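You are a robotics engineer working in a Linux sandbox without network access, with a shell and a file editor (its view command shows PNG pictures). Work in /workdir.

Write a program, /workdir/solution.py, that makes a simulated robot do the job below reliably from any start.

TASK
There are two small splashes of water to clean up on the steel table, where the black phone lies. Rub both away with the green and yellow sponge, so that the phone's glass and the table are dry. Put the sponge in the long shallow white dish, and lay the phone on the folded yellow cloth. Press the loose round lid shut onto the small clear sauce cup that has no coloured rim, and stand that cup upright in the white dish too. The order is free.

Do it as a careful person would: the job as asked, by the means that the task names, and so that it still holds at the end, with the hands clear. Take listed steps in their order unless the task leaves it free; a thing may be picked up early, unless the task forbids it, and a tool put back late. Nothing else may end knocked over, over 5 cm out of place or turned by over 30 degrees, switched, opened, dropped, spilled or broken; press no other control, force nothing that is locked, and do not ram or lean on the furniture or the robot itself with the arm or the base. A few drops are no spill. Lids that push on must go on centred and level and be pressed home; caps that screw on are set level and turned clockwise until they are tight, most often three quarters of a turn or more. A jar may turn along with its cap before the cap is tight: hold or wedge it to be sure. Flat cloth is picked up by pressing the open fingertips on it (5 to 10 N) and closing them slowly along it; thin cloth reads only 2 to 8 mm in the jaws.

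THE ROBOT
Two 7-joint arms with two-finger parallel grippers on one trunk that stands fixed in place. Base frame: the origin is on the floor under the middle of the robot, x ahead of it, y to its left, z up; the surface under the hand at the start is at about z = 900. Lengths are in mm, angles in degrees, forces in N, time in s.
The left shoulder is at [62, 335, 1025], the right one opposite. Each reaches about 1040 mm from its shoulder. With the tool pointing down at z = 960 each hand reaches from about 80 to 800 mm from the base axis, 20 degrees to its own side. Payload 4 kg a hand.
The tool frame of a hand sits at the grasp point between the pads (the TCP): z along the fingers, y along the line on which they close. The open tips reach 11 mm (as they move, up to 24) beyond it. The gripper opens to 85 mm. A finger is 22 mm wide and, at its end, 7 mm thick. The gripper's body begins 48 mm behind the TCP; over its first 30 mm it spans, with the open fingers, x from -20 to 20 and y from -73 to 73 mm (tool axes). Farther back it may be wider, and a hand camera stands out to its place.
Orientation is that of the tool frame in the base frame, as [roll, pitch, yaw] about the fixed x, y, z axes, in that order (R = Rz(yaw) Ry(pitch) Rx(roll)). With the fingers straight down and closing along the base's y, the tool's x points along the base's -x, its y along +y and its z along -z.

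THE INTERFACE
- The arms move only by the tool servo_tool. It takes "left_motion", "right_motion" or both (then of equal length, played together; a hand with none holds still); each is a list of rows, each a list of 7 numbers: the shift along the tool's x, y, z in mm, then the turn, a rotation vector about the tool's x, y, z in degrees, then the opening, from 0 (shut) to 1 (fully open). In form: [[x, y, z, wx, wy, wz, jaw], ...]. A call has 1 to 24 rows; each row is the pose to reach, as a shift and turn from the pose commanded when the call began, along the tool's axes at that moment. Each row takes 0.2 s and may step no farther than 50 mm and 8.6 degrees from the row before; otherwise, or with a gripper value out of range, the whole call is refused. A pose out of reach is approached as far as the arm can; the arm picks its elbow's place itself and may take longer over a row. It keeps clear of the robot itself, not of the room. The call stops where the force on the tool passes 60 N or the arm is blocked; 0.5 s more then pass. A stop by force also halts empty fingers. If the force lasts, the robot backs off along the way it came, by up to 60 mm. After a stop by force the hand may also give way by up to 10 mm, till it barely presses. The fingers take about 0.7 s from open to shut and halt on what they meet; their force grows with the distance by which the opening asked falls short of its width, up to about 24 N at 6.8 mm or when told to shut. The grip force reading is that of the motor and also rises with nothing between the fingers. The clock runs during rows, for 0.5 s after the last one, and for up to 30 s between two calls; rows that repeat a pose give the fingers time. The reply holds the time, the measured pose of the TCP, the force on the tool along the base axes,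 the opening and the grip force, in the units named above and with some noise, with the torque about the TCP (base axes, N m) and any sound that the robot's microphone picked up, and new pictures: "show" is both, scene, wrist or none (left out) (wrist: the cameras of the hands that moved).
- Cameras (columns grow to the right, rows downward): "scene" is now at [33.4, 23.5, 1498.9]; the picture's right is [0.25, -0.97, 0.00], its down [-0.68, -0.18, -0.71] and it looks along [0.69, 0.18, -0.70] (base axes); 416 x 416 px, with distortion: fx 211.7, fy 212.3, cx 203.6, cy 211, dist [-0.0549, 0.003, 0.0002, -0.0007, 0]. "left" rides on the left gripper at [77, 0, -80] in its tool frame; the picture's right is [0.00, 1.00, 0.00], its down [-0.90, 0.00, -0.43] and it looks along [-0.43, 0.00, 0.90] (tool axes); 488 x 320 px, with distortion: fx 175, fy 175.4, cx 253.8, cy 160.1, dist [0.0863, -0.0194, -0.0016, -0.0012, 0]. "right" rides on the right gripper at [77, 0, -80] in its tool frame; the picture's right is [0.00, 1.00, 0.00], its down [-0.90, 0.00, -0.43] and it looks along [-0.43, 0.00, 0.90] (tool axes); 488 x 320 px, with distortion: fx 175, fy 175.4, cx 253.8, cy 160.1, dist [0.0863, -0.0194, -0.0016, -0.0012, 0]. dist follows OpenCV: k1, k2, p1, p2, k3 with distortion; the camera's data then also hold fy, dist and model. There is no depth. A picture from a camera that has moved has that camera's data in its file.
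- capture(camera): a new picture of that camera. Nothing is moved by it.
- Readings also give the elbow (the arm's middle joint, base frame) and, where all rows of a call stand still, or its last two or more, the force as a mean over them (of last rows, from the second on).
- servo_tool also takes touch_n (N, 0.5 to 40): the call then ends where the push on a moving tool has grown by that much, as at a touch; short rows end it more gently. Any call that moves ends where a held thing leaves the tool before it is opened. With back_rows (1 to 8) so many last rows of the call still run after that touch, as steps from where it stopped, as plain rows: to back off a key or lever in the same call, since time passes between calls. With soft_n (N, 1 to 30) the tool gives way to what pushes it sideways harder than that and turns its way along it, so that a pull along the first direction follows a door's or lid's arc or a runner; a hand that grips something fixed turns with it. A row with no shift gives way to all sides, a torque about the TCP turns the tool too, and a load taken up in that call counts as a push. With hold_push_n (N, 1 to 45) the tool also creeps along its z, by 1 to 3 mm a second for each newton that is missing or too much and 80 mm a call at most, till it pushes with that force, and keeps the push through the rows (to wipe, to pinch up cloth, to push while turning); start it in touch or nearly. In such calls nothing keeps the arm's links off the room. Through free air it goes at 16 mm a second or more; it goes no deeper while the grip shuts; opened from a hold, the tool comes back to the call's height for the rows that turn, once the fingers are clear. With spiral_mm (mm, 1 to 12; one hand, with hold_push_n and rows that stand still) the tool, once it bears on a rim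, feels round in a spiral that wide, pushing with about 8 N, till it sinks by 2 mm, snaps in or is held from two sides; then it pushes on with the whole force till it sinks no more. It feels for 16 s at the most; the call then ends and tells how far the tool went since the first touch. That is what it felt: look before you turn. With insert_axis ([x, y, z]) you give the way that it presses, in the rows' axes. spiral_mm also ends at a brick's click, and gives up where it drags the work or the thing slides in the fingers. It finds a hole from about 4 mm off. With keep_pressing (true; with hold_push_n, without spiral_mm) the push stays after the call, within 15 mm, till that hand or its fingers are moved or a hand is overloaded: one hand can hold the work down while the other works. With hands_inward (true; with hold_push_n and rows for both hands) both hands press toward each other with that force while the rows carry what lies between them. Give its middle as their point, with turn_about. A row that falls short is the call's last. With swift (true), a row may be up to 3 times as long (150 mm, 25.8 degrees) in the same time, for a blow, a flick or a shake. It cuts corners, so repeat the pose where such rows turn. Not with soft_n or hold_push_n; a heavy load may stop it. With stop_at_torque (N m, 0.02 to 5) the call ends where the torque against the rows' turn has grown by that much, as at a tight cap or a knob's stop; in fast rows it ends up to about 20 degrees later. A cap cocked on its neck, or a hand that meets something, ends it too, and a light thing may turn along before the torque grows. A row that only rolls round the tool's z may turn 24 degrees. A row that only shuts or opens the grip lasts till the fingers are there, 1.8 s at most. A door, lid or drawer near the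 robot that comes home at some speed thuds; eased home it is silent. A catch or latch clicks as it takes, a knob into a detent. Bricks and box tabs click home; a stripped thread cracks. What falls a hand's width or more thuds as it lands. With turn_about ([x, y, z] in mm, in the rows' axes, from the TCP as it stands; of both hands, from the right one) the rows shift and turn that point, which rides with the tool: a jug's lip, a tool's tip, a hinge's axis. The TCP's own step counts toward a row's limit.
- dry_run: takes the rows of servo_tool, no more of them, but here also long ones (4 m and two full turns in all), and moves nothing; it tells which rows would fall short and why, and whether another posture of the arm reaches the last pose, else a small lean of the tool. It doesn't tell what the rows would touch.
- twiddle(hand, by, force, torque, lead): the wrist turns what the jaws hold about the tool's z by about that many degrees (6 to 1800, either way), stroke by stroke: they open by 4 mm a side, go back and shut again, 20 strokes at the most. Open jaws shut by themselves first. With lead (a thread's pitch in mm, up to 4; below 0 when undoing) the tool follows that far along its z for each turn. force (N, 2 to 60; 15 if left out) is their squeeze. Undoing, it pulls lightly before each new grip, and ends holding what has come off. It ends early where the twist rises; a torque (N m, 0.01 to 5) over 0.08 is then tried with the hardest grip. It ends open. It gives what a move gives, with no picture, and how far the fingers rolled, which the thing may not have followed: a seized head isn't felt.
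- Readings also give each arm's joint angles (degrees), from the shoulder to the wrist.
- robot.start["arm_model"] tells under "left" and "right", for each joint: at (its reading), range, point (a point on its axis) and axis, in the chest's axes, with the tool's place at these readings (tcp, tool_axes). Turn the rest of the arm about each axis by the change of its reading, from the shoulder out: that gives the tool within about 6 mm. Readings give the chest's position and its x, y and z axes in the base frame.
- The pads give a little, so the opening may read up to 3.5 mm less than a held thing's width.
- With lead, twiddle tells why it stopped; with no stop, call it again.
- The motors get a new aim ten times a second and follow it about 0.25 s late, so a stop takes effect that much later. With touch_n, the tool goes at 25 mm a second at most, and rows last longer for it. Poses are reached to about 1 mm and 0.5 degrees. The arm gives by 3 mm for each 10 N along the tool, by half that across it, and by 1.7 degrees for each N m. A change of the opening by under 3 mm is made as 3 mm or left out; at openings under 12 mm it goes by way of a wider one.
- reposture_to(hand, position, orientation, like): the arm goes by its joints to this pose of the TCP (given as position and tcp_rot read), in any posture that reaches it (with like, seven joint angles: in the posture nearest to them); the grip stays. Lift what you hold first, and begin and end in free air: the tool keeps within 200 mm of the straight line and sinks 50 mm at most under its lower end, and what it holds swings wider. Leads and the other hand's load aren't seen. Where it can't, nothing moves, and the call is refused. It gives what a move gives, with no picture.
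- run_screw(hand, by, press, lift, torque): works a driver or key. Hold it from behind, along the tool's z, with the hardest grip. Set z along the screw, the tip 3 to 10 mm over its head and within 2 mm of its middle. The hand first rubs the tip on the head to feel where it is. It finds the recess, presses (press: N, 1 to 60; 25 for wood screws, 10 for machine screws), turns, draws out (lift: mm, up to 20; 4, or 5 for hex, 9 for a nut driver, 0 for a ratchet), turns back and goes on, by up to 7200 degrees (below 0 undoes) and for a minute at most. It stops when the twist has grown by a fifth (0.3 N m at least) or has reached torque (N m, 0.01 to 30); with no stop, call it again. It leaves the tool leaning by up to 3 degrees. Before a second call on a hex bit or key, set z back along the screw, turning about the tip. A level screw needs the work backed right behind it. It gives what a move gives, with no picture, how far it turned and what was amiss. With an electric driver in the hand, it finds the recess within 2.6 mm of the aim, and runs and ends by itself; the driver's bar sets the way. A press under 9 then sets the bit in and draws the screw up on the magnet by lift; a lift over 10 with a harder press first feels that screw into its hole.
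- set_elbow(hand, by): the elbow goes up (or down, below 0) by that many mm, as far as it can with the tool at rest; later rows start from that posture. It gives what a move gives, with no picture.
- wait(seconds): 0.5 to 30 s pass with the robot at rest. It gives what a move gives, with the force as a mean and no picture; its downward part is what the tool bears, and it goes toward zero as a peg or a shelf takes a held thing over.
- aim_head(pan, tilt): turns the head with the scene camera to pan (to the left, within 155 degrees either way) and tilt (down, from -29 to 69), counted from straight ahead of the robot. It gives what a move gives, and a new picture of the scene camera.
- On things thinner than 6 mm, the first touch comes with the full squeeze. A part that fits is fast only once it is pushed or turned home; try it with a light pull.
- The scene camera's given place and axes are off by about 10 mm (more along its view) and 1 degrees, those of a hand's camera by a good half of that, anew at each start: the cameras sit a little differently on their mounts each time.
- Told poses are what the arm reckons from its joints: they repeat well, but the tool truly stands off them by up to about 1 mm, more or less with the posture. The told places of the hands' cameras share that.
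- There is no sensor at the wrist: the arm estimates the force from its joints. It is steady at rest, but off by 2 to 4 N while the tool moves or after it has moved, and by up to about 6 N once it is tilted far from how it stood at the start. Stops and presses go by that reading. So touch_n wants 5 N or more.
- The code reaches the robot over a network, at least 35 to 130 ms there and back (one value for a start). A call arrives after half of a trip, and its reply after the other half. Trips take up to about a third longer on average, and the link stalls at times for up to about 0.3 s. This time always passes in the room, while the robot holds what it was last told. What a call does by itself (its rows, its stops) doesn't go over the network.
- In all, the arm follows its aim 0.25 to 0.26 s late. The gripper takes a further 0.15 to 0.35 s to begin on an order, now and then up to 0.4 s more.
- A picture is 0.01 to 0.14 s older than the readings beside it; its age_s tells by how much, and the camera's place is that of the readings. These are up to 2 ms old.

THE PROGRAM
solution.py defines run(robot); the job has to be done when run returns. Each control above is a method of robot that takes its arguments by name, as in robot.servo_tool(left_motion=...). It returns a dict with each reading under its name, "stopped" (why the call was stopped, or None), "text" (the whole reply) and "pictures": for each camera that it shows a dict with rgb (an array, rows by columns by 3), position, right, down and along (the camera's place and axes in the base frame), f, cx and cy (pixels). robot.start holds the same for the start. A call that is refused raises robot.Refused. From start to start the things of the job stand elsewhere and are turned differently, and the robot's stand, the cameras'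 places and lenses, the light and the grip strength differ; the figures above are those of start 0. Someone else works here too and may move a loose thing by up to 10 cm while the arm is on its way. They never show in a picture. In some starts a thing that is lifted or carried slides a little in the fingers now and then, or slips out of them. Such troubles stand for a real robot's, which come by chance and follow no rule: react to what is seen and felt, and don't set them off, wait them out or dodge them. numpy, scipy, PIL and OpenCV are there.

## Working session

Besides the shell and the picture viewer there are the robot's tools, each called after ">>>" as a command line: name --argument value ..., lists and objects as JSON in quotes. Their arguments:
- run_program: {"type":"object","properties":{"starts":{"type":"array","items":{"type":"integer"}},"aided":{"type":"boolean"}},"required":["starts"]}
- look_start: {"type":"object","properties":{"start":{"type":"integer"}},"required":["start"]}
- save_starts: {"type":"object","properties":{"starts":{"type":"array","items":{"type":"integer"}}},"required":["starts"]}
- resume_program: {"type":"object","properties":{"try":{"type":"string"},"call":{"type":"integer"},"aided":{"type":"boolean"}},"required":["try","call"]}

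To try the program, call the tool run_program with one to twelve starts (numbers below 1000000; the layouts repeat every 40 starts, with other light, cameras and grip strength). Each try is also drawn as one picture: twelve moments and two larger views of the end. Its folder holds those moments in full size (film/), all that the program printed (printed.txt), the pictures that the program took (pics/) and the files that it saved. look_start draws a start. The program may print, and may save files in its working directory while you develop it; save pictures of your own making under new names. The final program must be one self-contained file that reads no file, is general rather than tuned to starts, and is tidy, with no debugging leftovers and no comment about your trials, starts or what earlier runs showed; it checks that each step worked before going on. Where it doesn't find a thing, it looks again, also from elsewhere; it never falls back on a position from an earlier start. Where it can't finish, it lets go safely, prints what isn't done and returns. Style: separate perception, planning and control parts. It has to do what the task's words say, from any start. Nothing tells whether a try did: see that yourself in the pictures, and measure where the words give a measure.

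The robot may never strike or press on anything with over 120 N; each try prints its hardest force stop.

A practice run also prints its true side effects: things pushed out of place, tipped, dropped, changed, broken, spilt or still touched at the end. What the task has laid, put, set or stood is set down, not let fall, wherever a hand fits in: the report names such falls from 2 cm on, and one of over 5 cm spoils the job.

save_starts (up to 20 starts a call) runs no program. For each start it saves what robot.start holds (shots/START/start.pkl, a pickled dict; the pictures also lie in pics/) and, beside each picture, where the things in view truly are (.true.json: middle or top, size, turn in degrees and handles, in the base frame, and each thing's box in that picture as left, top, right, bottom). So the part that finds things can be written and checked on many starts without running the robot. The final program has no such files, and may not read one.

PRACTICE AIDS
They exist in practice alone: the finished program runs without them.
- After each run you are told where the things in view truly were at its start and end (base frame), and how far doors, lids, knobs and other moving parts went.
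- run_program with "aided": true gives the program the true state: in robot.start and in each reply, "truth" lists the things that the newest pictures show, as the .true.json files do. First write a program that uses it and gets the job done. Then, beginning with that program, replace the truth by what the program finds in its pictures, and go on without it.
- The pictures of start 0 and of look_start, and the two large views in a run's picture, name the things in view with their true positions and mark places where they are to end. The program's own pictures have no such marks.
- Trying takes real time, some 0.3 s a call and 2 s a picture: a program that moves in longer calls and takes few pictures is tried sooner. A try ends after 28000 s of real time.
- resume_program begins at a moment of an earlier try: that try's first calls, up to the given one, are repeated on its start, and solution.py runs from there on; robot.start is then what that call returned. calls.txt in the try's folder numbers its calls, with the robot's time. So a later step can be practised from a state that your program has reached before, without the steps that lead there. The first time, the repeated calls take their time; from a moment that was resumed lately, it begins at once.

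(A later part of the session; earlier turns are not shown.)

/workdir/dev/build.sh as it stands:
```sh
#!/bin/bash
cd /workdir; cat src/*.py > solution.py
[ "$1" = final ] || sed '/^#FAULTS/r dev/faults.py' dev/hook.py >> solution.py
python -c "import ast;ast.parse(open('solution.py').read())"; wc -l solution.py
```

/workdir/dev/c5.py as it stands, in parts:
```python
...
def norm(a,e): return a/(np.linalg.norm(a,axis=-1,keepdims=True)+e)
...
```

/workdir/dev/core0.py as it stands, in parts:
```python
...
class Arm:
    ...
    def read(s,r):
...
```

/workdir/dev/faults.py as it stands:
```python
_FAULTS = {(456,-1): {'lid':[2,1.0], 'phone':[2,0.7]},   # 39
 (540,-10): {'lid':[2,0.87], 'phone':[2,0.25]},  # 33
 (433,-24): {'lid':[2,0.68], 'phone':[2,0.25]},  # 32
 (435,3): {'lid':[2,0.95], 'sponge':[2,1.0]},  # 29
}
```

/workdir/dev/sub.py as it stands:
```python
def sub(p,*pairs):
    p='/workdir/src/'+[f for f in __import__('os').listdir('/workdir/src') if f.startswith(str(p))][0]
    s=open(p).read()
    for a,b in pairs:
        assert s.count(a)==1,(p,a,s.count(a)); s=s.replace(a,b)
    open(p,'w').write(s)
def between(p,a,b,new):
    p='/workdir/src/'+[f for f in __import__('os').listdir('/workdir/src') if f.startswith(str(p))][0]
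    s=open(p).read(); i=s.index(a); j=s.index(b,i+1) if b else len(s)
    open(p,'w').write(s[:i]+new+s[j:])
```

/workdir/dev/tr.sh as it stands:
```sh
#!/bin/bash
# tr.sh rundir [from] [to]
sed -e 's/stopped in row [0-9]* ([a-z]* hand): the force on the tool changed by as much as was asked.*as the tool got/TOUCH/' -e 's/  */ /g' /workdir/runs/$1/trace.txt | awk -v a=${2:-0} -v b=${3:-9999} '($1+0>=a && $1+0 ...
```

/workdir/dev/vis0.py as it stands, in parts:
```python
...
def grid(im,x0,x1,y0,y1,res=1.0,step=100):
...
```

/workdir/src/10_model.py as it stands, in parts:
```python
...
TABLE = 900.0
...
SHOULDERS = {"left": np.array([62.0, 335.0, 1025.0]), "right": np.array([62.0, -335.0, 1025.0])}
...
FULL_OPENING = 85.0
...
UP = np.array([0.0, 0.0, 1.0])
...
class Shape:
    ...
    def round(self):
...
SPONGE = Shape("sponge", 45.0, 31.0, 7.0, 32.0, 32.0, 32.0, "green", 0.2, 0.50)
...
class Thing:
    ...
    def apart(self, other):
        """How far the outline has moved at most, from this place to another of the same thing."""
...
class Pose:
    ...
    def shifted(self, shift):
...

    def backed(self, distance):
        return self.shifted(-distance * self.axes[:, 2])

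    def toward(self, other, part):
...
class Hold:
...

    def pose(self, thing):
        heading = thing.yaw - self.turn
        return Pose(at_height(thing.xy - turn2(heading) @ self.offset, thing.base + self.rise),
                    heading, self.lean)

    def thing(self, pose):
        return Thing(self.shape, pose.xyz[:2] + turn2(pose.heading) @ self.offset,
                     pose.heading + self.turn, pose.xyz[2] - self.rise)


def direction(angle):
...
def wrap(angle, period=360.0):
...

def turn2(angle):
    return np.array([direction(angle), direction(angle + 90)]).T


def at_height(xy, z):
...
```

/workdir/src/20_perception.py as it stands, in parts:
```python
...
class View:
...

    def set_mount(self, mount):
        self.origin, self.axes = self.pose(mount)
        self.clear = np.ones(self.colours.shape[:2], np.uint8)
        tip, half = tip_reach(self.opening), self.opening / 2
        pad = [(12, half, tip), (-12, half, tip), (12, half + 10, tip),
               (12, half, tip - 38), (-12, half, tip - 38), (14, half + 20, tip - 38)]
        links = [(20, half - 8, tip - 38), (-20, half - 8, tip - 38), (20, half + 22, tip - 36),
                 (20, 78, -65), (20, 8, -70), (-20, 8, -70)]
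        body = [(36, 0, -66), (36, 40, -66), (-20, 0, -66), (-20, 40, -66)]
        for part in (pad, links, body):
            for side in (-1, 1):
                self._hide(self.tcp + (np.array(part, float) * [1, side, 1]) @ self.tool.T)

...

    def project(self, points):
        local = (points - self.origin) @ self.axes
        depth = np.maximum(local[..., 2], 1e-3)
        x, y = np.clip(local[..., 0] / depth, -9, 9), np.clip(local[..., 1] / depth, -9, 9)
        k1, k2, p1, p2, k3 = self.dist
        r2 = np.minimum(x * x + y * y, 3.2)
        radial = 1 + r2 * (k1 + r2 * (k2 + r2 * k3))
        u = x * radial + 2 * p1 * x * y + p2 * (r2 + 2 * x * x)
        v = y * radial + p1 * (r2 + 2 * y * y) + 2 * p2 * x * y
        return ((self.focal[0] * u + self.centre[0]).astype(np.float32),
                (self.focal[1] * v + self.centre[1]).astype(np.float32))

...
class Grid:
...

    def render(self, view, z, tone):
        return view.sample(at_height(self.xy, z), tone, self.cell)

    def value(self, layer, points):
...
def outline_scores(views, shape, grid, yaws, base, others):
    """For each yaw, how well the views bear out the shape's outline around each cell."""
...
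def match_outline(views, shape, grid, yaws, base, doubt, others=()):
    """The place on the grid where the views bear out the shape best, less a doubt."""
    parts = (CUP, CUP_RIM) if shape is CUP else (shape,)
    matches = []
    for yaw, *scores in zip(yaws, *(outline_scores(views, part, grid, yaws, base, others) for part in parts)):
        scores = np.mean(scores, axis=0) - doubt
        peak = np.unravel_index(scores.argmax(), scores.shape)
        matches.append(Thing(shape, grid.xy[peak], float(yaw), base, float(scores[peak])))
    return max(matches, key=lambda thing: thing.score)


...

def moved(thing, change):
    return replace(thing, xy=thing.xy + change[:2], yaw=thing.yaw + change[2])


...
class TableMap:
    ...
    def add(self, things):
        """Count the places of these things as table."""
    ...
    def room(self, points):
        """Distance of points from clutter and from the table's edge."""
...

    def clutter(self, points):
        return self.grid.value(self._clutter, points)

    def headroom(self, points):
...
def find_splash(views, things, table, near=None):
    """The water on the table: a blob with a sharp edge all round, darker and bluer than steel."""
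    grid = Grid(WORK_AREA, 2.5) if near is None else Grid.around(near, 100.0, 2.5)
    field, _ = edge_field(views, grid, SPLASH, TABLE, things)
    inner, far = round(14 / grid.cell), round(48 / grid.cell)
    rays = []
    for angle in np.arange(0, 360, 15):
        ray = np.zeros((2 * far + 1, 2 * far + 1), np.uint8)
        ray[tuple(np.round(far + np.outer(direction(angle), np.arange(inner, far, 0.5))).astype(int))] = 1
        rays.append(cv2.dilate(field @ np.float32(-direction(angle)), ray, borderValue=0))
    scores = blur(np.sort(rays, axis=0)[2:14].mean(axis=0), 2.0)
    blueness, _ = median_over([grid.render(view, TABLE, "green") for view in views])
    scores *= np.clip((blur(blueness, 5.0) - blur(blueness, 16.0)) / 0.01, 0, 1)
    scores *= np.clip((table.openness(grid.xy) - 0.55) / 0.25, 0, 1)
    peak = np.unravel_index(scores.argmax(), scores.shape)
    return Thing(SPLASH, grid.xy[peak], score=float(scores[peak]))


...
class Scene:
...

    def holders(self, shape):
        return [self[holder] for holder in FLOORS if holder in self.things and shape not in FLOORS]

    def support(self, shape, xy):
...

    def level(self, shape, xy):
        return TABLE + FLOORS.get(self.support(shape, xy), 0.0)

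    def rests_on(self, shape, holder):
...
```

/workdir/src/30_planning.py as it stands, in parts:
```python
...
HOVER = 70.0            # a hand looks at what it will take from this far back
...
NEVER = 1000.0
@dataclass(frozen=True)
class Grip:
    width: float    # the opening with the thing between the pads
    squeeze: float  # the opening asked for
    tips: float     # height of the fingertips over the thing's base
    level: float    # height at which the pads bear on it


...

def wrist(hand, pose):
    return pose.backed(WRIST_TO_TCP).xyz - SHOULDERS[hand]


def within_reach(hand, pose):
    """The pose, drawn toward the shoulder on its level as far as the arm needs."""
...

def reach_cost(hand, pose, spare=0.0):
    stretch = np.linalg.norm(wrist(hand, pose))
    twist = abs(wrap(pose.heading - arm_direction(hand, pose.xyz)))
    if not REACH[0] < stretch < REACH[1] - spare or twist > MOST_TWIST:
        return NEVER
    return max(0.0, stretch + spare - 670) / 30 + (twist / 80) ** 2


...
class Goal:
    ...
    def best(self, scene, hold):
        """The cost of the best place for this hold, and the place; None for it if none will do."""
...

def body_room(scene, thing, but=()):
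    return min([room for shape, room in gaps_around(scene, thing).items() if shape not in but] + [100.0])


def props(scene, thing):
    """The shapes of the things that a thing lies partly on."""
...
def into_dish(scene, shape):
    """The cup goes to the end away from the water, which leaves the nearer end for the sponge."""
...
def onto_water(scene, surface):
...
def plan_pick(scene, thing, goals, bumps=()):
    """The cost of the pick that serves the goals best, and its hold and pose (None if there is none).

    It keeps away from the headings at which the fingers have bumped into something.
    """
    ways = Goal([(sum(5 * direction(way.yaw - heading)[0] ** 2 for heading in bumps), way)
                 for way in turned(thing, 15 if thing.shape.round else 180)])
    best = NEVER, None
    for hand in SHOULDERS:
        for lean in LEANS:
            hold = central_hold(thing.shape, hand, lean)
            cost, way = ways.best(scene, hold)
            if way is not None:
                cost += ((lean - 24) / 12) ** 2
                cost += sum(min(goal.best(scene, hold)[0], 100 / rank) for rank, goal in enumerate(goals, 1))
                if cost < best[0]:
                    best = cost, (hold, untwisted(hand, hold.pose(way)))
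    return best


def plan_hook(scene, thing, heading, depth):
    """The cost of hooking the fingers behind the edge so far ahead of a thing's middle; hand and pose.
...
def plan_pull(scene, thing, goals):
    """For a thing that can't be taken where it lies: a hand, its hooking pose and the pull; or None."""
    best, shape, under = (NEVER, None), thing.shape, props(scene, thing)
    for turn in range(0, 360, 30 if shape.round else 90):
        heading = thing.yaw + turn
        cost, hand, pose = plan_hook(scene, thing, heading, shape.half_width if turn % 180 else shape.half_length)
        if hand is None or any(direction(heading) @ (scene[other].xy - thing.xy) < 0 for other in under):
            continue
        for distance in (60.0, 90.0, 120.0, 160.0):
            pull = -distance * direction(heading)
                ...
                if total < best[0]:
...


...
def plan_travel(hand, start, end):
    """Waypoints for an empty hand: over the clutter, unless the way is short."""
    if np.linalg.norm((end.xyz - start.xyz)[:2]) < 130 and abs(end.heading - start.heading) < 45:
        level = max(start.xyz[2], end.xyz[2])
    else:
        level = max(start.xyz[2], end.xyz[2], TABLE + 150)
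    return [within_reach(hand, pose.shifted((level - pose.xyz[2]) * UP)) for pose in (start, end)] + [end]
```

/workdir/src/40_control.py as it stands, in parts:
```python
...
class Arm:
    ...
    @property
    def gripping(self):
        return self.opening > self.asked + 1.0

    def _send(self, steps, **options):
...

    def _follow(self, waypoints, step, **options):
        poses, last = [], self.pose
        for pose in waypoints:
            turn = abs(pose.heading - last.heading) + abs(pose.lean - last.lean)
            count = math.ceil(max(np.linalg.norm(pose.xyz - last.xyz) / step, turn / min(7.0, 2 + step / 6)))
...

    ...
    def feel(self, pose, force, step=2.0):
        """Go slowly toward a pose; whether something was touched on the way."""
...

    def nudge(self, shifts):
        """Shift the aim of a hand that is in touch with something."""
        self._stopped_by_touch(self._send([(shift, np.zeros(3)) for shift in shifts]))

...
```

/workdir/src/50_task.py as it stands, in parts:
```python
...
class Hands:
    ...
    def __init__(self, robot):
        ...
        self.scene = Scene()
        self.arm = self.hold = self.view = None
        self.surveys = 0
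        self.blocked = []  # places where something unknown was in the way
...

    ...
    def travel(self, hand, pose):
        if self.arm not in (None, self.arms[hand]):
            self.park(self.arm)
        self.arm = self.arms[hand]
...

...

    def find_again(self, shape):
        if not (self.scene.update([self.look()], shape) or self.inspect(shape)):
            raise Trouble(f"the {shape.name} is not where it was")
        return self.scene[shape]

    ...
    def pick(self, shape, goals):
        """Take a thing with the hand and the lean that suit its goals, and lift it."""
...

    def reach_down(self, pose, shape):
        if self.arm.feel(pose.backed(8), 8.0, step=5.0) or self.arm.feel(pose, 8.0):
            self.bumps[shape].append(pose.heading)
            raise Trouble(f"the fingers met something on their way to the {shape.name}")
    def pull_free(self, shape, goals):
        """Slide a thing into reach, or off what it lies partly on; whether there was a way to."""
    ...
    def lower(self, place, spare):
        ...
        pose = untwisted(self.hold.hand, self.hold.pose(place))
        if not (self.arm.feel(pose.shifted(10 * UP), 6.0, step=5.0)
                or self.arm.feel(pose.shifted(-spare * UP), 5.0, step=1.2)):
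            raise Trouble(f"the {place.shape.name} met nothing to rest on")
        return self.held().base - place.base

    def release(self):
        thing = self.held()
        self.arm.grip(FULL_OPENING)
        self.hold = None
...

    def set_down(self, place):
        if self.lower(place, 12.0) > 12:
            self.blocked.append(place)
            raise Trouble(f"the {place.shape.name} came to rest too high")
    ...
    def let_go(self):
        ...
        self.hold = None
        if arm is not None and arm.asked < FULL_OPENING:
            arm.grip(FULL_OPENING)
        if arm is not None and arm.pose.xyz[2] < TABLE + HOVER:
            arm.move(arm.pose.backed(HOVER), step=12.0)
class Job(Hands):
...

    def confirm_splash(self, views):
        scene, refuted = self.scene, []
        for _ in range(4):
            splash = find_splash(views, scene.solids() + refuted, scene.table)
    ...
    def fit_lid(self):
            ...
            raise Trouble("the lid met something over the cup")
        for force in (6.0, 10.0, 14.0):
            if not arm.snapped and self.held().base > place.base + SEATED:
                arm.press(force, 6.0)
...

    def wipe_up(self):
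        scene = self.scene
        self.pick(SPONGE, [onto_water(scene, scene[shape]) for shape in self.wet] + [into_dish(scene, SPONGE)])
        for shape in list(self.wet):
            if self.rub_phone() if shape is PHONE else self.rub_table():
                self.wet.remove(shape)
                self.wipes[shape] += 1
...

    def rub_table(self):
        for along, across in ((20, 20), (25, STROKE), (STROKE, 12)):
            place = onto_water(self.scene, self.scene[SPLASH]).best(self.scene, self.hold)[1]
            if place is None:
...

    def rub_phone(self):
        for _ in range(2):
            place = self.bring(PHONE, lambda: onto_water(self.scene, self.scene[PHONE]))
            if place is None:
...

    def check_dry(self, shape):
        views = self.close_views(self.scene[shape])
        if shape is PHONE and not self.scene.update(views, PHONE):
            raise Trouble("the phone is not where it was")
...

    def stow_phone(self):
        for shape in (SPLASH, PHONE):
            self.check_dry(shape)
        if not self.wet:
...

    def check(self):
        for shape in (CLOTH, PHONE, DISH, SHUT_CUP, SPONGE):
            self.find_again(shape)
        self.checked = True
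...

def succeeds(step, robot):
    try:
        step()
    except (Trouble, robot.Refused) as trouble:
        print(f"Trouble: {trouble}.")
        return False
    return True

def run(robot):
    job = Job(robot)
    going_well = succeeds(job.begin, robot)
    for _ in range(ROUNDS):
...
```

>>> run_program --starts '[29,33,39]' --aided true

```text
start 29: the program ran to its end; ended at 648 s after 362 calls; force stops 0; side effects: none; picture: runs/026_start29/film.png
truly, at the start (base frame, mm): sponge middle [435.0, 3.0, 916.0]; ladle rest top [437.0, 221.0, 904.0], turned 1.0 degrees; sauce cup middle [643.0, -65.0, 920.0], turned 148.0 degrees; ladle rest middle [437.0, 221.0, 912.0], turned 1.0 degrees; mobile phone middle [750.0, -194.0, 904.0], turned -64.0 degrees; folded cleaning cloth middle [699.0, 155.0, 910.0], turned -135.0 degrees; lid side flap middle [590.0, -332.0, 933.0], turned to 15.7 degrees (shut 104.0, open 0.0); box lid middle [565.0, -444.0, 916.0], turned to 7.8 degrees (shut 98.0, open 0.0); fried-chicken box middle [649.0, -465.0, 987.0], turned 80.0 degrees; sauce cup lid middle [780.0, -20.0, 905.0], turned -90.0 degrees; rice meal box middle [735.0, 395.0, 929.0], turned -88.0 degrees; lid side flap middle [824.0, 275.0, 1016.0], turned to -0.0 degrees (shut 101.0, open 0.0); box lid middle [588.0, -492.0, 916.0], turned to 9.8 degrees (shut 98.0, open 0.0)
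truly, at the end (base frame, mm): sponge middle [433.0, 162.0, 920.0]; ladle rest top [437.0, 221.0, 904.0], turned 1.0 degrees; sauce cup middle [438.0, 280.0, 924.0], turned 164.0 degrees; ladle rest middle [437.0, 221.0, 912.0], turned 1.0 degrees; mobile phone middle [700.0, 148.0, 925.0], turned -48.0 degrees; folded cleaning cloth middle [699.0, 155.0, 910.0], turned -135.0 degrees; box lid middle [479.0, -618.0, 961.0], turned to 98.4 degrees (shut 98.0, open 0.0); fried-chicken box middle [508.0, -606.0, 959.0], turned -67.0 degrees; sauce cup lid middle [438.0, 280.0, 942.0], turned -75.0 degrees; box lid middle [565.0, -444.0, 916.0], turned to 7.8 degrees (shut 98.0, open 0.0); lid side flap middle [550.0, -559.0, 908.0], turned to 1.3 degrees (shut 104.0, open 0.0); box lid middle [588.0, -492.0, 916.0], turned to 9.8 degrees (shut 98.0, open 0.0); fried-chicken box middle [649.0, -465.0, 987.0], turned 80.0 degrees; fried-chicken box middle [654.0, -550.0, 982.0], turned 54.0 degrees; lid side flap middle [590.0, -332.0, 933.0], turned to 15.7 degrees (shut 104.0, open 0.0)
truly, parts that move: lid side flap turns from 104 (shut) to 0 (open) degrees: 15.7 at the start, 15.7 to 15.7 on the way, 15.7 at the end; box lid turns from 98 (shut) to 0 (open) degrees: 7.8 at the start, 7.8 to 7.8 on the way, 7.8 at the end; lid side flap turns from 101 (shut) to 0 (open) degrees: -0 at the start, -0 to -0 on the way, -0 at the end; box lid turns from 98 (shut) to 0 (open) degrees: 9.8 at the start, 9.8 to 9.8 on the way, 9.8 at the end; lid side flap turns from 104 (shut) to 0 (open) degrees: 15.7 at the start, 1.3 to 15.7 on the way, 15.7 at the end; corner tab turns from 89 (shut) to 0 (open) degrees: 0 at the start, 0 to 0 on the way, 0 at the end; box lid turns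 from 98 (shut) to 0 (open) degrees: 98.4 at the start, 98.4 to 98.4 on the way, 98.4 at the end; lid side flap turns from 104 (shut) to 0 (open) degrees: 1.3 at the start, 1.3 to 1.3 on the way, 1.3 at the end
Trouble: injected drop.
Trouble: injected drop.
Trouble: the phone is not where it was.

start 33: the program ran to its end; ended at 658 s after 353 calls; force stops 0; side effects: none; picture: runs/026_start33/film.png
truly, at the start (base frame, mm): sponge middle [540.0, -10.0, 916.0]; ladle rest top [524.0, 221.0, 904.0], turned -12.0 degrees; sauce cup middle [655.0, -61.0, 920.0], turned 70.0 degrees; ladle rest middle [524.0, 221.0, 912.0], turned -12.0 degrees; mobile phone middle [800.0, -194.0, 904.0], turned -64.0 degrees; folded cleaning cloth middle [755.0, 142.0, 910.0], turned 111.0 degrees; lid side flap middle [640.0, -332.0, 933.0], turned to 15.7 degrees (shut 104.0, open 0.0)
truly, at the end (base frame, mm): sponge middle [507.0, 166.0, 920.0]; ladle rest top [524.0, 221.0, 904.0], turned -12.0 degrees; sauce cup middle [536.0, 278.0, 924.0], turned 69.0 degrees; ladle rest middle [524.0, 221.0, 912.0], turned -12.0 degrees; mobile phone middle [749.0, 143.0, 925.0], turned -103.0 degrees; folded cleaning cloth middle [755.0, 143.0, 910.0], turned 112.0 degrees; lid side flap middle [515.0, -526.0, 965.0], turned to 99.4 degrees (shut 104.0, open 0.0); box lid middle [529.0, -618.0, 961.0], turned to 98.4 degrees (shut 98.0, open 0.0); fried-chicken box middle [558.0, -606.0, 959.0], turned -67.0 degrees; sauce cup lid middle [536.0, 278.0, 942.0], turned -84.0 degrees; box lid middle [616.0, -444.0, 916.0], turned to 7.8 degrees (shut 98.0, open 0.0); lid side flap middle [600.0, -559.0, 908.0], turned to 1.3 degrees (shut 104.0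, open 0.0); box lid middle [639.0, -491.0, 916.0], turned to 9.8 degrees (shut 98.0, open 0.0); fried-chicken box middle [699.0, -465.0, 987.0], turned 80.0 degrees; lid side flap middle [640.0, -332.0, 933.0], turned to 15.7 degrees (shut 104.0, open 0.0); fried-chicken box middle [704.0, -550.0, 982.0], turned 54.0 degrees
truly, parts that move: lid side flap turns from 104 (shut) to 0 (open) degrees: 15.7 at the start, 0 to 15.7 on the way, 15.7 at the end; box lid turns from 98 (shut) to 0 (open) degrees: 98.4 at the start, 98.4 to 98.4 on the way, 98.4 at the end; box lid turns from 98 (shut) to 0 (open) degrees: 7.8 at the start, 7.8 to 7.8 on the way, 7.8 at the end; lid side flap turns from 104 (shut) to 0 (open) degrees: 15.7 at the start, 15.7 to 15.7 on the way, 15.7 at the end; lid side flap turns from 104 (shut) to 0 (open) degrees: 1.3 at the start, 1.3 to 1.3 on the way, 1.3 at the end; box lid turns from 98 (shut) to 0 (open) degrees: 9.8 at the start, 9.8 to 9.8 on the way, 9.8 at the end; corner tab turns from 89 (shut) to 0 (open) degrees: 0 at the start, 0 to 0 on the way, 0 at the end; corner tab turns from 88 (shut) to 0 (open) degrees: 0 at the start, 0 to 0 on the way, 0 at the end
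Trouble: injected drop.
Trouble: the fingers closed to 73.3 mm on the shut cup.
Trouble: injected drop.

start 39: the program ran to its end; ended at 584 s after 313 calls; force stops 0; side effects: none; picture: runs/026_start39/film.png
truly, at the start (base frame, mm): sponge middle [456.0, -1.0, 916.0]; ladle rest top [502.0, 239.0, 904.0], turned -3.0 degrees; sauce cup middle [609.0, -21.0, 920.0], turned -54.0 degrees; ladle rest middle [502.0, 239.0, 912.0], turned -3.0 degrees; mobile phone middle [750.0, -194.0, 904.0], turned -64.0 degrees; folded cleaning cloth middle [706.0, 144.0, 910.0], turned 105.0 degrees; lid side flap middle [590.0, -332.0, 933.0], turned to 15.7 degrees (shut 104.0, open 0.0); lid side flap middle [824.0, 275.0, 1016.0], turned to -0.0 degrees (shut 101.0, open 0.0); rice meal box middle [735.0, 395.0, 929.0], turned -88.0 degrees
truly, at the end (base frame, mm): sponge middle [494.0, 181.0, 920.0]; ladle rest top [502.0, 239.0, 904.0], turned -3.0 degrees; sauce cup middle [505.0, 297.0, 924.0], turned -27.0 degrees; ladle rest middle [502.0, 239.0, 912.0], turned -3.0 degrees; mobile phone middle [697.0, 135.0, 925.0], turned -58.0 degrees; folded cleaning cloth middle [706.0, 144.0, 910.0], turned 105.0 degrees; box lid middle [479.0, -618.0, 961.0], turned to 98.4 degrees (shut 98.0, open 0.0); fried-chicken box middle [508.0, -606.0, 959.0], turned -67.0 degrees; sauce cup lid middle [505.0, 297.0, 942.0], turned -63.0 degrees; box lid middle [565.0, -444.0, 916.0], turned to 7.8 degrees (shut 98.0, open 0.0); lid side flap middle [550.0, -559.0, 908.0], turned to 1.3 degrees (shut 104.0, open 0.0); box lid middle [588.0, -492.0, 916.0], turned to 9.8 degrees (shut 98.0, open 0.0); fried-chicken box middle [649.0, -465.0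, 987.0], turned 80.0 degrees; fried-chicken box middle [654.0, -550.0, 982.0], turned 54.0 degrees; lid side flap middle [590.0, -332.0, 933.0], turned to 15.7 degrees (shut 104.0, open 0.0)
truly, parts that move: lid side flap turns from 104 (shut) to 0 (open) degrees: 15.7 at the start, 15.7 to 15.7 on the way, 15.7 at the end; lid side flap turns from 101 (shut) to 0 (open) degrees: -0 at the start, -0 to -0 on the way, -0 at the end; lid side flap turns from 104 (shut) to 0 (open) degrees: 15.7 at the start, 15.7 to 15.7 on the way, 15.7 at the end; corner tab turns from 89 (shut) to 0 (open) degrees: 0 at the start, 0 to 0 on the way, 0 at the end; box lid turns from 98 (shut) to 0 (open) degrees: 98.4 at the start, 98.4 to 98.4 on the way, 98.4 at the end; box lid turns from 98 (shut) to 0 (open) degrees: 7.8 at the start, 7.8 to 7.8 on the way, 7.8 at the end; box lid turns from 98 (shut) to 0 (open) degrees: 9.8 at the start, 9.8 to 9.8 on the way, 9.8 at the end; lid side flap turns from 104 (shut) to 0 (open) degrees: 1.3 at the start, 1.3 to 1.3 on the way, 1.3 at the end
Trouble: injected drop.
Trouble: injected drop.
```

```bash
cd /workdir; dev/tr.sh 026_start33 50 150 140 | grep -v 'match ->' | head -70; echo; grep wetness runs/026_start*/trace.txt | cut -c1-100
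```

```text
 50 104.2 truth moved sauce cup lid [656.0, -76.0, 954.0] -> [657.0, -82.0, 941.0] 13
 52 106.3 FAULT dropped
 52 106.3 !! Trouble('injected drop')
 52 106.3 take_stock
 52 106.3 let_go
 75 141.2 inspect shut cup
 77 166.9 stow_cup
 77 166.9 pick shut cup 
 83 179.0 line_up -> left lean 26.0 heading -30 stretch 619
 84 181.4 truth moved sauce cup lid [657.0, -82.0, 941.0] -> [661.0, -79.0, 943.0] 12
 84 181.4 . l [652.5 -78.6 945.9] F [-0.9 1.4 1.5] w 85.0 
 85 183.2 truth moved sauce cup [657.0, -59.0, 921.0] -> [662.0, -49.0, 920.0] 0
 85 183.2 truth moved sauce cup lid [661.0, -79.0, 943.0] -> [656.0, -98.0, 927.0] 37
 85 183.2 . l [655.1 -81.4 934.3] F [-1.2 -0.7 -1.5] w 85.0 
 87 184.7 !! Trouble('the fingers closed to 73.3 mm on the shut cup')
 87 184.7 take_stock
 87 184.7 let_go
 88 186.1 truth moved sauce cup lid [656.0, -98.0, 930.0] -> [657.0, -97.0, 927.0] 37
110 216.8 shut_cup
110 216.8 pick lid 
110 216.8 pull_free lid 
111 246.9 . r [ 670.3 -78.4 1052.3] F [-0.8 0.3 -1. ] w 85.0 
112 246.9 has_moved -> False
113 248.7 . r [ 670.4 -78.6 1051.4] F [ 0. 0.7 -1.3] w 40.2 
114 249.7 . r [ 677. -65.9 1008.6] F [-0.5 0.5 -3.2] w 40.2 
115 251.9 . r [683.2 -54.8 973.4] F [-0.5 -0.3 -1.2] w 40.2 
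116 253.2 . r [685.9 -52. 965.4] F [-1.2 0.1 -1.7] w 40.2 
117 256.0 truth moved sauce cup [664.0, -48.0, 920.0] -> [662.0, -52.0, 920.0] 0
117 256.0 truth moved sauce cup lid [657.0, -97.0, 927.0] -> [648.0, -127.0, 905.0] 0
117 256.0 . r [ 632. -145. 966.7] F [-0.6 1.8 -3.5] w 40.2 
118 257.8 . r [ 632.6 -143.5 1036.7] F [-0.9 -1.1 -3.2] w 40.2 
119 259.4 . r [ 632.1 -143.5 1036.4] F [-0.1 -1.3 -3.3] w 85.0 
119 259.4 inspect lid
125 265.3 line_up -> right lean 26.0 heading 45 stretch 532
126 267.7 . r [ 645.5 -128.3 924.8] F [-0.8 1.1 -1.7] w 85.0 
127 269.2 . r [ 649. -125.3 917.5] F [-1.3 0.7 -1.9] w 85.0 
130 272.9 truth moved sauce cup lid [649.0, -127.0, 905.0] -> [649.0, -128.0, 954.0] 0
131 272.9 see_hold -> off [-2.1 -0.8] turn 0.0 w 78.0 lid [ 648.5 -128.3] yaw 45 base 949.4 s=1.00 err [-0.5 -0.3] z 954.0 tilt 0
131 272.9 fit_lid
131 272.9 bring cup 
132 274.5 truth moved sauce cup lid [649.0, -128.0, 954.0] -> [663.0, -137.0, 953.0] 1
133 274.5 see_hold -> off [-0.6 -1.2] turn 0.0 w 78.0 lid [ 664.1 -137.3] yaw 30 base 948.3 s=1.00 err [ 1.1 -0.3] z 953.0 tilt 1
134 276.1 truth moved sauce cup lid [663.0, -137.0, 953.0] -> [616.0, -129.0, 954.0] 0
135 276.1 see_hold -> off [-0.9 -1.2] turn 0.0 w 78.0 lid [ 616.3 -129.5] yaw 30 base 949.4 s=1.00 err [0.3 0.5] z 954.0 tilt 0
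136 278.1 truth moved sauce cup lid [616.0, -130.0, 954.0] -> [661.0, -52.0, 953.0] 0
137 278.1 see_hold -> off [-0.8 -1. ] turn 0.0 w 78.0 lid [661.7 -51.7] yaw 30 base 948.5 s=1.00 err [0.7 0.3] z 953.0 tilt 0
137 278.1 has_moved -> False
139 280.2 truth moved sauce cup lid [661.0, -52.0, 954.0] -> [660.0, -52.0, 948.0] 1
139 280.2 . r [661. -49.9 960.5] F [ 0. -0.7 -2.8] w 78.0 
140 282.1 truth moved sauce cup lid [660.0, -52.0, 948.0] -> [661.0, -52.0, 944.0] 0
140 282.1 . r [661.6 -51. 956.5] F [-0.5 0.9 -0.2] w 78.0 TOUCH 
140 282.1 lower -> 6.0
141 283.3 . r [661. -50. 956.1] F [-1.4 0. 1.3] w 78.0 
142 284.4 . r [661.9 -50.3 955.1] F [-0.8 -0.9 2.7] w 78.0 
143 285.6 . r [662.1 -50.2 954.8] F [-0.9 -0.9 5.1] w 78.0 
144 286.8 truth moved sauce cup lid [661.0, -52.0, 942.0] -> [661.0, -51.0, 939.0] 0
144 286.8 . r [661.6 -50.1 951.6] F [-1.8 -0.3 3.8] w 78.0 
145 287.9 . r [661.7 -50. 951.5] F [-1.2 -1. 6. ] w 78.0 
146 289.1 . r [662.1 -50. 950.2] F [-1.4 -0.6 8.7] w 78.0 ['heard: snap']
147 293.3 . r [662.8 -49.9 950.2] F [-0.3 0.3 8.4] w 78.0 
148 294.6 . r [661.8 -49.9 950.4] F [ 0.1 -0.3 3.2] w 78.0 
149 296.4 . r [661.6 -49.7 950.5] F [-1.2 0. -1.6] w 85.0 
150 298.1 . r [ 634.5 -65.4 1009.7] F [-1.6 0. -2.7] w 85.0 
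150 298.1 stow_cup
150 298.1 pick shut cup 

runs/026_start29/trace.txt:326  603.5      wetness -> splash 0.31
runs/026_start29/trace.txt:332  610.3      wetness -> phone 0.09
runs/026_start33/trace.txt:248  476.8      wetness -> splash 0.37
runs/026_start33/trace.txt:254  483.2      wetness -> phone 0.24
runs/026_start33/trace.txt:304  577.9      wetness -> splash 0.34
runs/026_start33/trace.txt:311  591.8      wetness -> phone 0.30
runs/026_start39/trace.txt:218  412.5      wetness -> splash 0.14
runs/026_start39/trace.txt:224  419.6      wetness -> phone 0.17
runs/026_start39/trace.txt:274  524.0      wetness -> splash 0.15
runs/026_start39/trace.txt:281  537.0      wetness -> phone 0.08
```

```bash
cd /workdir; echo '_FAULTS = {}' > dev/faults.py; awk 'length>105 {print FILENAME":"FNR": "length": "$0}' src/*.py; python - <<'E'
import re,ast,glob,collections
s=''.join(open(f).read() for f in sorted(glob.glob('/workdir/src/*.py')))
t=ast.parse(s)
names=set()
for n in ast.walk(t):
    if isinstance(n,(ast.FunctionDef,ast.ClassDef)): names.add(n.name)
    if isinstance(n,ast.Name) and isinstance(n.ctx,ast.Store): names.add(n.id)
    if isinstance(n,ast.Attribute) and isinstance(n.ctx,ast.Store): names.add(n.attr)
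    if isinstance(n,ast.arg): names.add(n.arg)
    if isinstance(n,ast.alias): names.add((n.asname or n.name))
print('once:',[n for n in names if len(re.findall(r'\b'+re.escape(n)+r'\b',s))<2])
# unused locals
for f in ast.walk(t):
    if isinstance(f,ast.FunctionDef):
        st={n.id for n in ast.walk(f) if isinstance(n,ast.Name) and isinstance(n.ctx,ast.Store)}|{a.arg for a in f.args.args}
        ld={n.id for n in ast.walk(f) if isinstance(n,ast.Name) and isinstance(n.ctx,ast.Load)}
        u=st-ld-{'_','self'}
        if u: print(f.name,u)
print('no doc:',[f.name for f in ast.walk(t) if isinstance(f,(ast.FunctionDef,ast.ClassDef)) and not ast.get_docstring(f)])
E
```

```text
src/10_model.py:126: 108:         turn = 0.0 if self.shape.round else math.radians(abs(wrap(self.yaw - other.yaw, self.shape.period)))
src/20_perception.py:169: 107:     size = [fft.next_fast_len(side + math.ceil(shape.radius / grid.cell) + 1, True) for side in seen.shape]
src/20_perception.py:178: 108:         support, share_seen = fft.irfft2([along_x + along_y, share_seen], size)[:, :len(seen), :len(seen.T)]
src/20_perception.py:186: 110:     for yaw, *scores in zip(yaws, *(outline_scores(views, part, grid, yaws, base, others) for part in parts)):
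src/20_perception.py:350: 106:         ray[tuple(np.round(far + np.outer(direction(angle), np.arange(inner, far, 0.5))).astype(int))] = 1
src/20_perception.py:447: 107:         return thing.score > shape.least_score + 0.2 and thing.apart(self[shape]) > 0.25 * shape.half_width
src/30_planning.py:194: 112:     farthest = np.max([np.linalg.norm(spots - shoulder[:2], axis=1) for shoulder in SHOULDERS.values()], axis=0)
src/30_planning.py:215: 109:                 cost += sum(min(goal.best(scene, hold)[0], 100 / rank) for rank, goal in enumerate(goals, 1))
src/30_planning.py:246: 114:         cost, hand, pose = plan_hook(scene, thing, heading, shape.half_width if turn % 180 else shape.half_length)
src/30_planning.py:252: 109:             room = min([body_room(scene, place, under) for place in passing] + [body_room(scene, end), 10.0])
src/30_planning.py:332: 106:     return [within_reach(hand, pose.shifted((level - pose.xyz[2]) * UP)) for pose in (start, end)] + [end]
src/40_control.py:42: 109:             count = math.ceil(max(np.linalg.norm(pose.xyz - last.xyz) / step, turn / min(7.0, 2 + step / 6)))
src/50_task.py:98: 109:             if (plan is None or (attempt < 2 and props(self.scene, thing))) and self.pull_free(shape, goals):
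src/50_task.py:319: 109:                 arm.nudge([at_height(2.5 * direction(angle), 0.0) for angle in range(0, 721, 45)] + [0 * UP])
src/50_task.py:339: 109:         if arm.feel(pose.shifted(10 * UP), 6.0, step=5.0) or arm.feel(pose.shifted(-10 * UP), 5.0, step=1.2):
src/50_task.py:359: 111:         self.pick(SPONGE, [onto_water(scene, scene[shape]) for shape in self.wet] + [into_dish(scene, SPONGE)])
once: ['__getitem__']
no doc: ['direction', 'bearing', 'wrap', 'turn2', 'at_height', 'blur', 'slopes', 'moved', 'Grip', 'arm_direction', 'wrist', 'reach_cost', 'turned', 'body_room', 'onto_cup', 'onto_cloth', 'onto_water', 'parking', 'succeeds', 'run', 'round', 'radius', 'summit', 'outline', 'axes', 'shifted', 'backed', 'toward', 'pose', 'thing', '__init__', 'set_mount', '_hide', 'project', 'pixel_size', '__init__', 'around', 'render', 'value', 'fall_of', 'unpack', 'misfit', '__init__', '_depth', 'clutter', '__init__', '__getitem__', 'solids', 'holders', 'level', '__init__', '_read', 'gripping', '_follow', '_stopped_by_touch', 'grip', 'look', '__init__', 'park', 'travel', 'views_from', 'survey_views', 'close_views', 'find_again', 'held', 'reach_down', 'lift', 'release', 'set_down', '__init__', 'begin', 'confirm_splash', 'shut_cup', 'wipe_up', 'rub_table', 'rub_phone', 'check_dry', 'stow_phone', 'check', 'finish', 'misfit']
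```

```bash
cd /workdir; cp -r src /tmp/src_before_tidy; python - <<'E'
import sys; sys.path.insert(0,'dev')
from sub import *
sub('10',
('''        turn = 0.0 if self.shape.round else math.radians(abs(wrap(self.yaw - other.yaw, self.shape.period)))
        return np.linalg.norm(self.xy - other.xy) + turn * self.shape.half_width
''','''        turn = 0.0 if self.shape.round else abs(wrap(self.yaw - other.yaw, self.shape.period))
        return np.linalg.norm(self.xy - other.xy) + math.radians(turn) * self.shape.half_width
'''),
('''    def pose(self, thing):
        heading''','''    def pose(self, thing):
        """Where the hand is with the thing at this place."""
        heading'''),
('''    def thing(self, pose):
''','''    def thing(self, pose):
        """Where the thing is with the hand at this pose."""
'''),
('''def turn2(angle):
''','''def turn2(angle):
    """The matrix of a turn in the plane."""
'''),
('''    def backed(self, distance):
''','''    def backed(self, distance):
        """The pose drawn back along the fingers."""
'''))
sub('20',
('''    def set_mount(self, mount):
''','''    def set_mount(self, mount):
        """Place the camera, and mark the pixels that the hand itself does not cover."""
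'''),
('''    def project(self, points):
''','''    def project(self, points):
        """The columns and rows at which points show, with the lens's distortion."""
'''),
('''    def render(self, view, z, tone):
''','''    def render(self, view, z, tone):
        """A view's tone as from straight above, true for what lies at height z, and where it is seen."""
'''),
('''    size = [fft.next_fast_len(side + math.ceil(shape.radius / grid.cell) + 1, True) for side in seen.shape]
''','''    rows, columns = seen.shape
    size = [fft.next_fast_len(side + math.ceil(shape.radius / grid.cell) + 1, True)
            for side in (rows, columns)]
'''),
('''size)[:, :len(seen), :len(seen.T)]''','''size)[:, :rows, :columns]'''),
('''    matches = []
    for yaw, *scores in zip(yaws, *(outline_scores(views, part, grid, yaws, base, others) for part in parts)):
''','''    part_scores = [outline_scores(views, part, grid, yaws, base, others) for part in parts]
    matches = []
    for yaw, *scores in zip(yaws, *part_scores):
'''),
('''    inner, far = round(14 / grid.cell), round(48 / grid.cell)
    rays = []
''','''    far = round(48 / grid.cell)
    radii, rays = np.arange(round(14 / grid.cell), far, 0.5), []
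'''),
('''np.outer(direction(angle), np.arange(inner, far, 0.5)))''','''np.outer(direction(angle), radii))'''),
('''        return thing.score > shape.least_score + 0.2 and thing.apart(self[shape]) > 0.25 * shape.half_width
''','''        return thing.score > shape.least_score + 0.2 and thing.apart(self[shape]) > shape.half_width / 4
'''),
('''def moved(thing, change):
''','''def moved(thing, change):
    """The thing after a change of x, y and yaw."""
'''),
('''    def clutter(self, points):
''','''    def clutter(self, points):
        """Distance of points from clutter."""
'''),
('''    def level(self, shape, xy):
''','''    def level(self, shape, xy):
        """The height at which a thing of this shape would stand there."""
'''),
('''    def holders(self, shape):
''','''    def holders(self, shape):
        """The things that one of this shape may stand on."""
'''))
sub('30',
('''class Grip:
''','''class Grip:
    """How the fingers take a thing of some shape."""
'''),
('''def wrist(hand, pose):
''','''def wrist(hand, pose):
    """The place of the wrist, from the shoulder."""
'''),
('''def reach_cost(hand, pose, spare=0.0):
''','''def reach_cost(hand, pose, spare=0.0):
    """How far a pose stretches and twists the arm; NEVER if it is out of reach."""
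'''),
('''def body_room(scene, thing, but=()):
''','''def body_room(scene, thing, but=()):
    """The least gap around a thing at this place."""
'''),
('''    farthest = np.max([np.linalg.norm(spots - shoulder[:2], axis=1) for shoulder in SHOULDERS.values()], axis=0)
''','''    farthest = np.maximum(*(np.linalg.norm(spots - at[:2], axis=1) for at in SHOULDERS.values()))
'''),
('''                cost += ((lean - 24) / 12) ** 2
                cost += sum(min(goal.best(scene, hold)[0], 100 / rank) for rank, goal in enumerate(goals, 1))
''','''                cost += ((lean - 24) / 12) ** 2
                for rank, goal in enumerate(goals, 1):
                    cost += min(goal.best(scene, hold)[0], 100 / rank)
'''),
('''        heading = thing.yaw + turn
        cost, hand, pose = plan_hook(scene, thing, heading, shape.half_width if turn % 180 else shape.half_length)
''','''        heading, depth = thing.yaw + turn, shape.half_width if turn % 180 else shape.half_length
        cost, hand, pose = plan_hook(scene, thing, heading, depth)
'''),
('''            room = min([body_room(scene, place, under) for place in passing] + [body_room(scene, end), 10.0])
''','''            room = min(10.0, body_room(scene, end), *(body_room(scene, at, under) for at in passing))
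'''),
('''    if np.linalg.norm((end.xyz - start.xyz)[:2]) < 130 and abs(end.heading - start.heading) < 45:
        level = max(start.xyz[2], end.xyz[2])
    else:
        level = max(start.xyz[2], end.xyz[2], TABLE + 150)
    return [within_reach(hand, pose.shifted((level - pose.xyz[2]) * UP)) for pose in (start, end)] + [end]
''','''    short = np.linalg.norm((end.xyz - start.xyz)[:2]) < 130 and abs(end.heading - start.heading) < 45
    level = max(start.xyz[2], end.xyz[2], TABLE if short else TABLE + 150)
    raised = [within_reach(hand, pose.shifted((level - pose.xyz[2]) * UP)) for pose in (start, end)]
    return raised + [end]
'''))
sub('40',
('''    def _follow(self, waypoints, step, **options):
        poses, last = [], self.pose
''','''    def _follow(self, waypoints, step, **options):
        """Go along straight lines through the waypoints; why the arm stopped, or None."""
        poses, last, turn_step = [], self.pose, min(7.0, 2 + step / 6)
'''),
('''turn / min(7.0, 2 + step / 6)))''','''turn / turn_step))'''),
('''    def gripping(self):
''','''    def gripping(self):
        """Whether something keeps the fingers apart."""
'''))
sub('50',
('''        self.arm = self.hold = self.view = None
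''','''        self.arm = self.arms["left"]  # the one at work
        self.hold = self.view = None  # what it holds, and what it saw last
'''),
('''        if self.arm not in (None, self.arms[hand]):
''','''        """Bring an empty hand to a pose, after the other has made room."""
        if self.arm.hand != hand:
'''),
('''    def find_again(self, shape):
''','''    def find_again(self, shape):
        """A thing's present place, as seen from here or else from over its last one."""
'''),
('''            if (plan is None or (attempt < 2 and props(self.scene, thing))) and self.pull_free(shape, goals):
''','''            tilted = attempt < 2 and props(self.scene, thing)
            if (plan is None or tilted) and self.pull_free(shape, goals):
'''),
('''    def reach_down(self, pose, shape):
''','''    def reach_down(self, pose, shape):
        """Feel the way down beside a thing."""
'''),
('''    def release(self):
''','''    def release(self):
        """Open the hand and draw it back."""
'''),
('''    def set_down(self, place):
''','''    def set_down(self, place):
        """Lower the held thing till it rests, let go of it and see where it stands."""
'''),
('''        if arm is not None and arm.asked < FULL_OPENING:''','''        if arm.asked < FULL_OPENING:'''),
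('''        if arm is not None and arm.pose.xyz[2] < TABLE + HOVER:''','''        if arm.pose.xyz[2] < TABLE + HOVER:'''),
('''    def confirm_splash(self, views):
''','''    def confirm_splash(self, views):
        """Look closely at the likeliest places of the water on the table, till it is found."""
'''),
('''        for force in (6.0, 10.0, 14.0):
''','''        circles = [at_height(2.5 * direction(angle), 0.0) for angle in range(0, 721, 45)]
        for force in (6.0, 10.0, 14.0):
'''),
('''arm.nudge([at_height(2.5 * direction(angle), 0.0) for angle in range(0, 721, 45)] + [0 * UP])''','''arm.nudge(circles + [np.zeros(3)])'''),
('''        if arm.feel(pose.shifted(10 * UP), 6.0, step=5.0) or arm.feel(pose.shifted(-10 * UP), 5.0, step=1.2):
            arm.press''','''        if arm.touch_down(pose, 10.0):
            arm.press'''),
('''        if not (self.arm.feel(pose.shifted(10 * UP), 6.0, step=5.0)
                or self.arm.feel(pose.shifted(-spare * UP), 5.0, step=1.2)):
''','''        if not self.arm.touch_down(pose, spare):
'''),
('''    def wipe_up(self):
        scene = self.scene
        self.pick(SPONGE, [onto_water(scene, scene[shape]) for shape in self.wet] + [into_dish(scene, SPONGE)])
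''','''    def wipe_up(self):
        """Rub what is wet and within this hand's reach, then put the sponge down."""
        scene = self.scene
        splashes = [onto_water(scene, scene[shape]) for shape in self.wet]
        self.pick(SPONGE, splashes + [into_dish(scene, SPONGE)])
'''),
('''    def rub_table(self):
''','''    def rub_table(self):
        """Rub the splash in its middle and then all round; whether it was within reach."""
'''),
('''    def rub_phone(self):
''','''    def rub_phone(self):
        """Rub the glass, so lightly that the phone stays put; whether it was within reach."""
'''),
('''    def check_dry(self, shape):
''','''    def check_dry(self, shape):
        """Look at a rubbed surface from three sides, and note it as wet if water still shows."""
'''),
('''    def stow_phone(self):
''','''    def stow_phone(self):
        """Lay the phone on the cloth, once it and the table are seen to be dry."""
'''),
('''    def check(self):
''','''    def check(self):
        """See once more where everything lies."""
'''),
('''def succeeds(step, robot):
    try:
        step()
    except (Trouble, robot.Refused) as trouble:
''','''def succeeds(step, robot):
    """Try a step.  A fit to pictures that show nothing of use ends in a ValueError."""
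    try:
        step()
    except (Trouble, robot.Refused, ValueError) as trouble:
'''),
('''def run(robot):
''','''def run(robot):
    """Do the first step that is still undone, and take stock anew after any trouble."""
'''))
sub('40',
('''    def nudge(self, shifts):
''','''    def touch_down(self, pose, spare):
        """Feel down to a pose and up to `spare` below it; whether something was touched."""
        return (self.feel(pose.shifted(10 * UP), 6.0, step=5.0)
                or self.feel(pose.shifted(-spare * UP), 5.0, step=1.2))

    def nudge(self, shifts):
'''))
E
awk 'length>105 {print FILENAME":"FNR": "length": "$0}' src/*.py; dev/build.sh
```

```text
1745 solution.py
```

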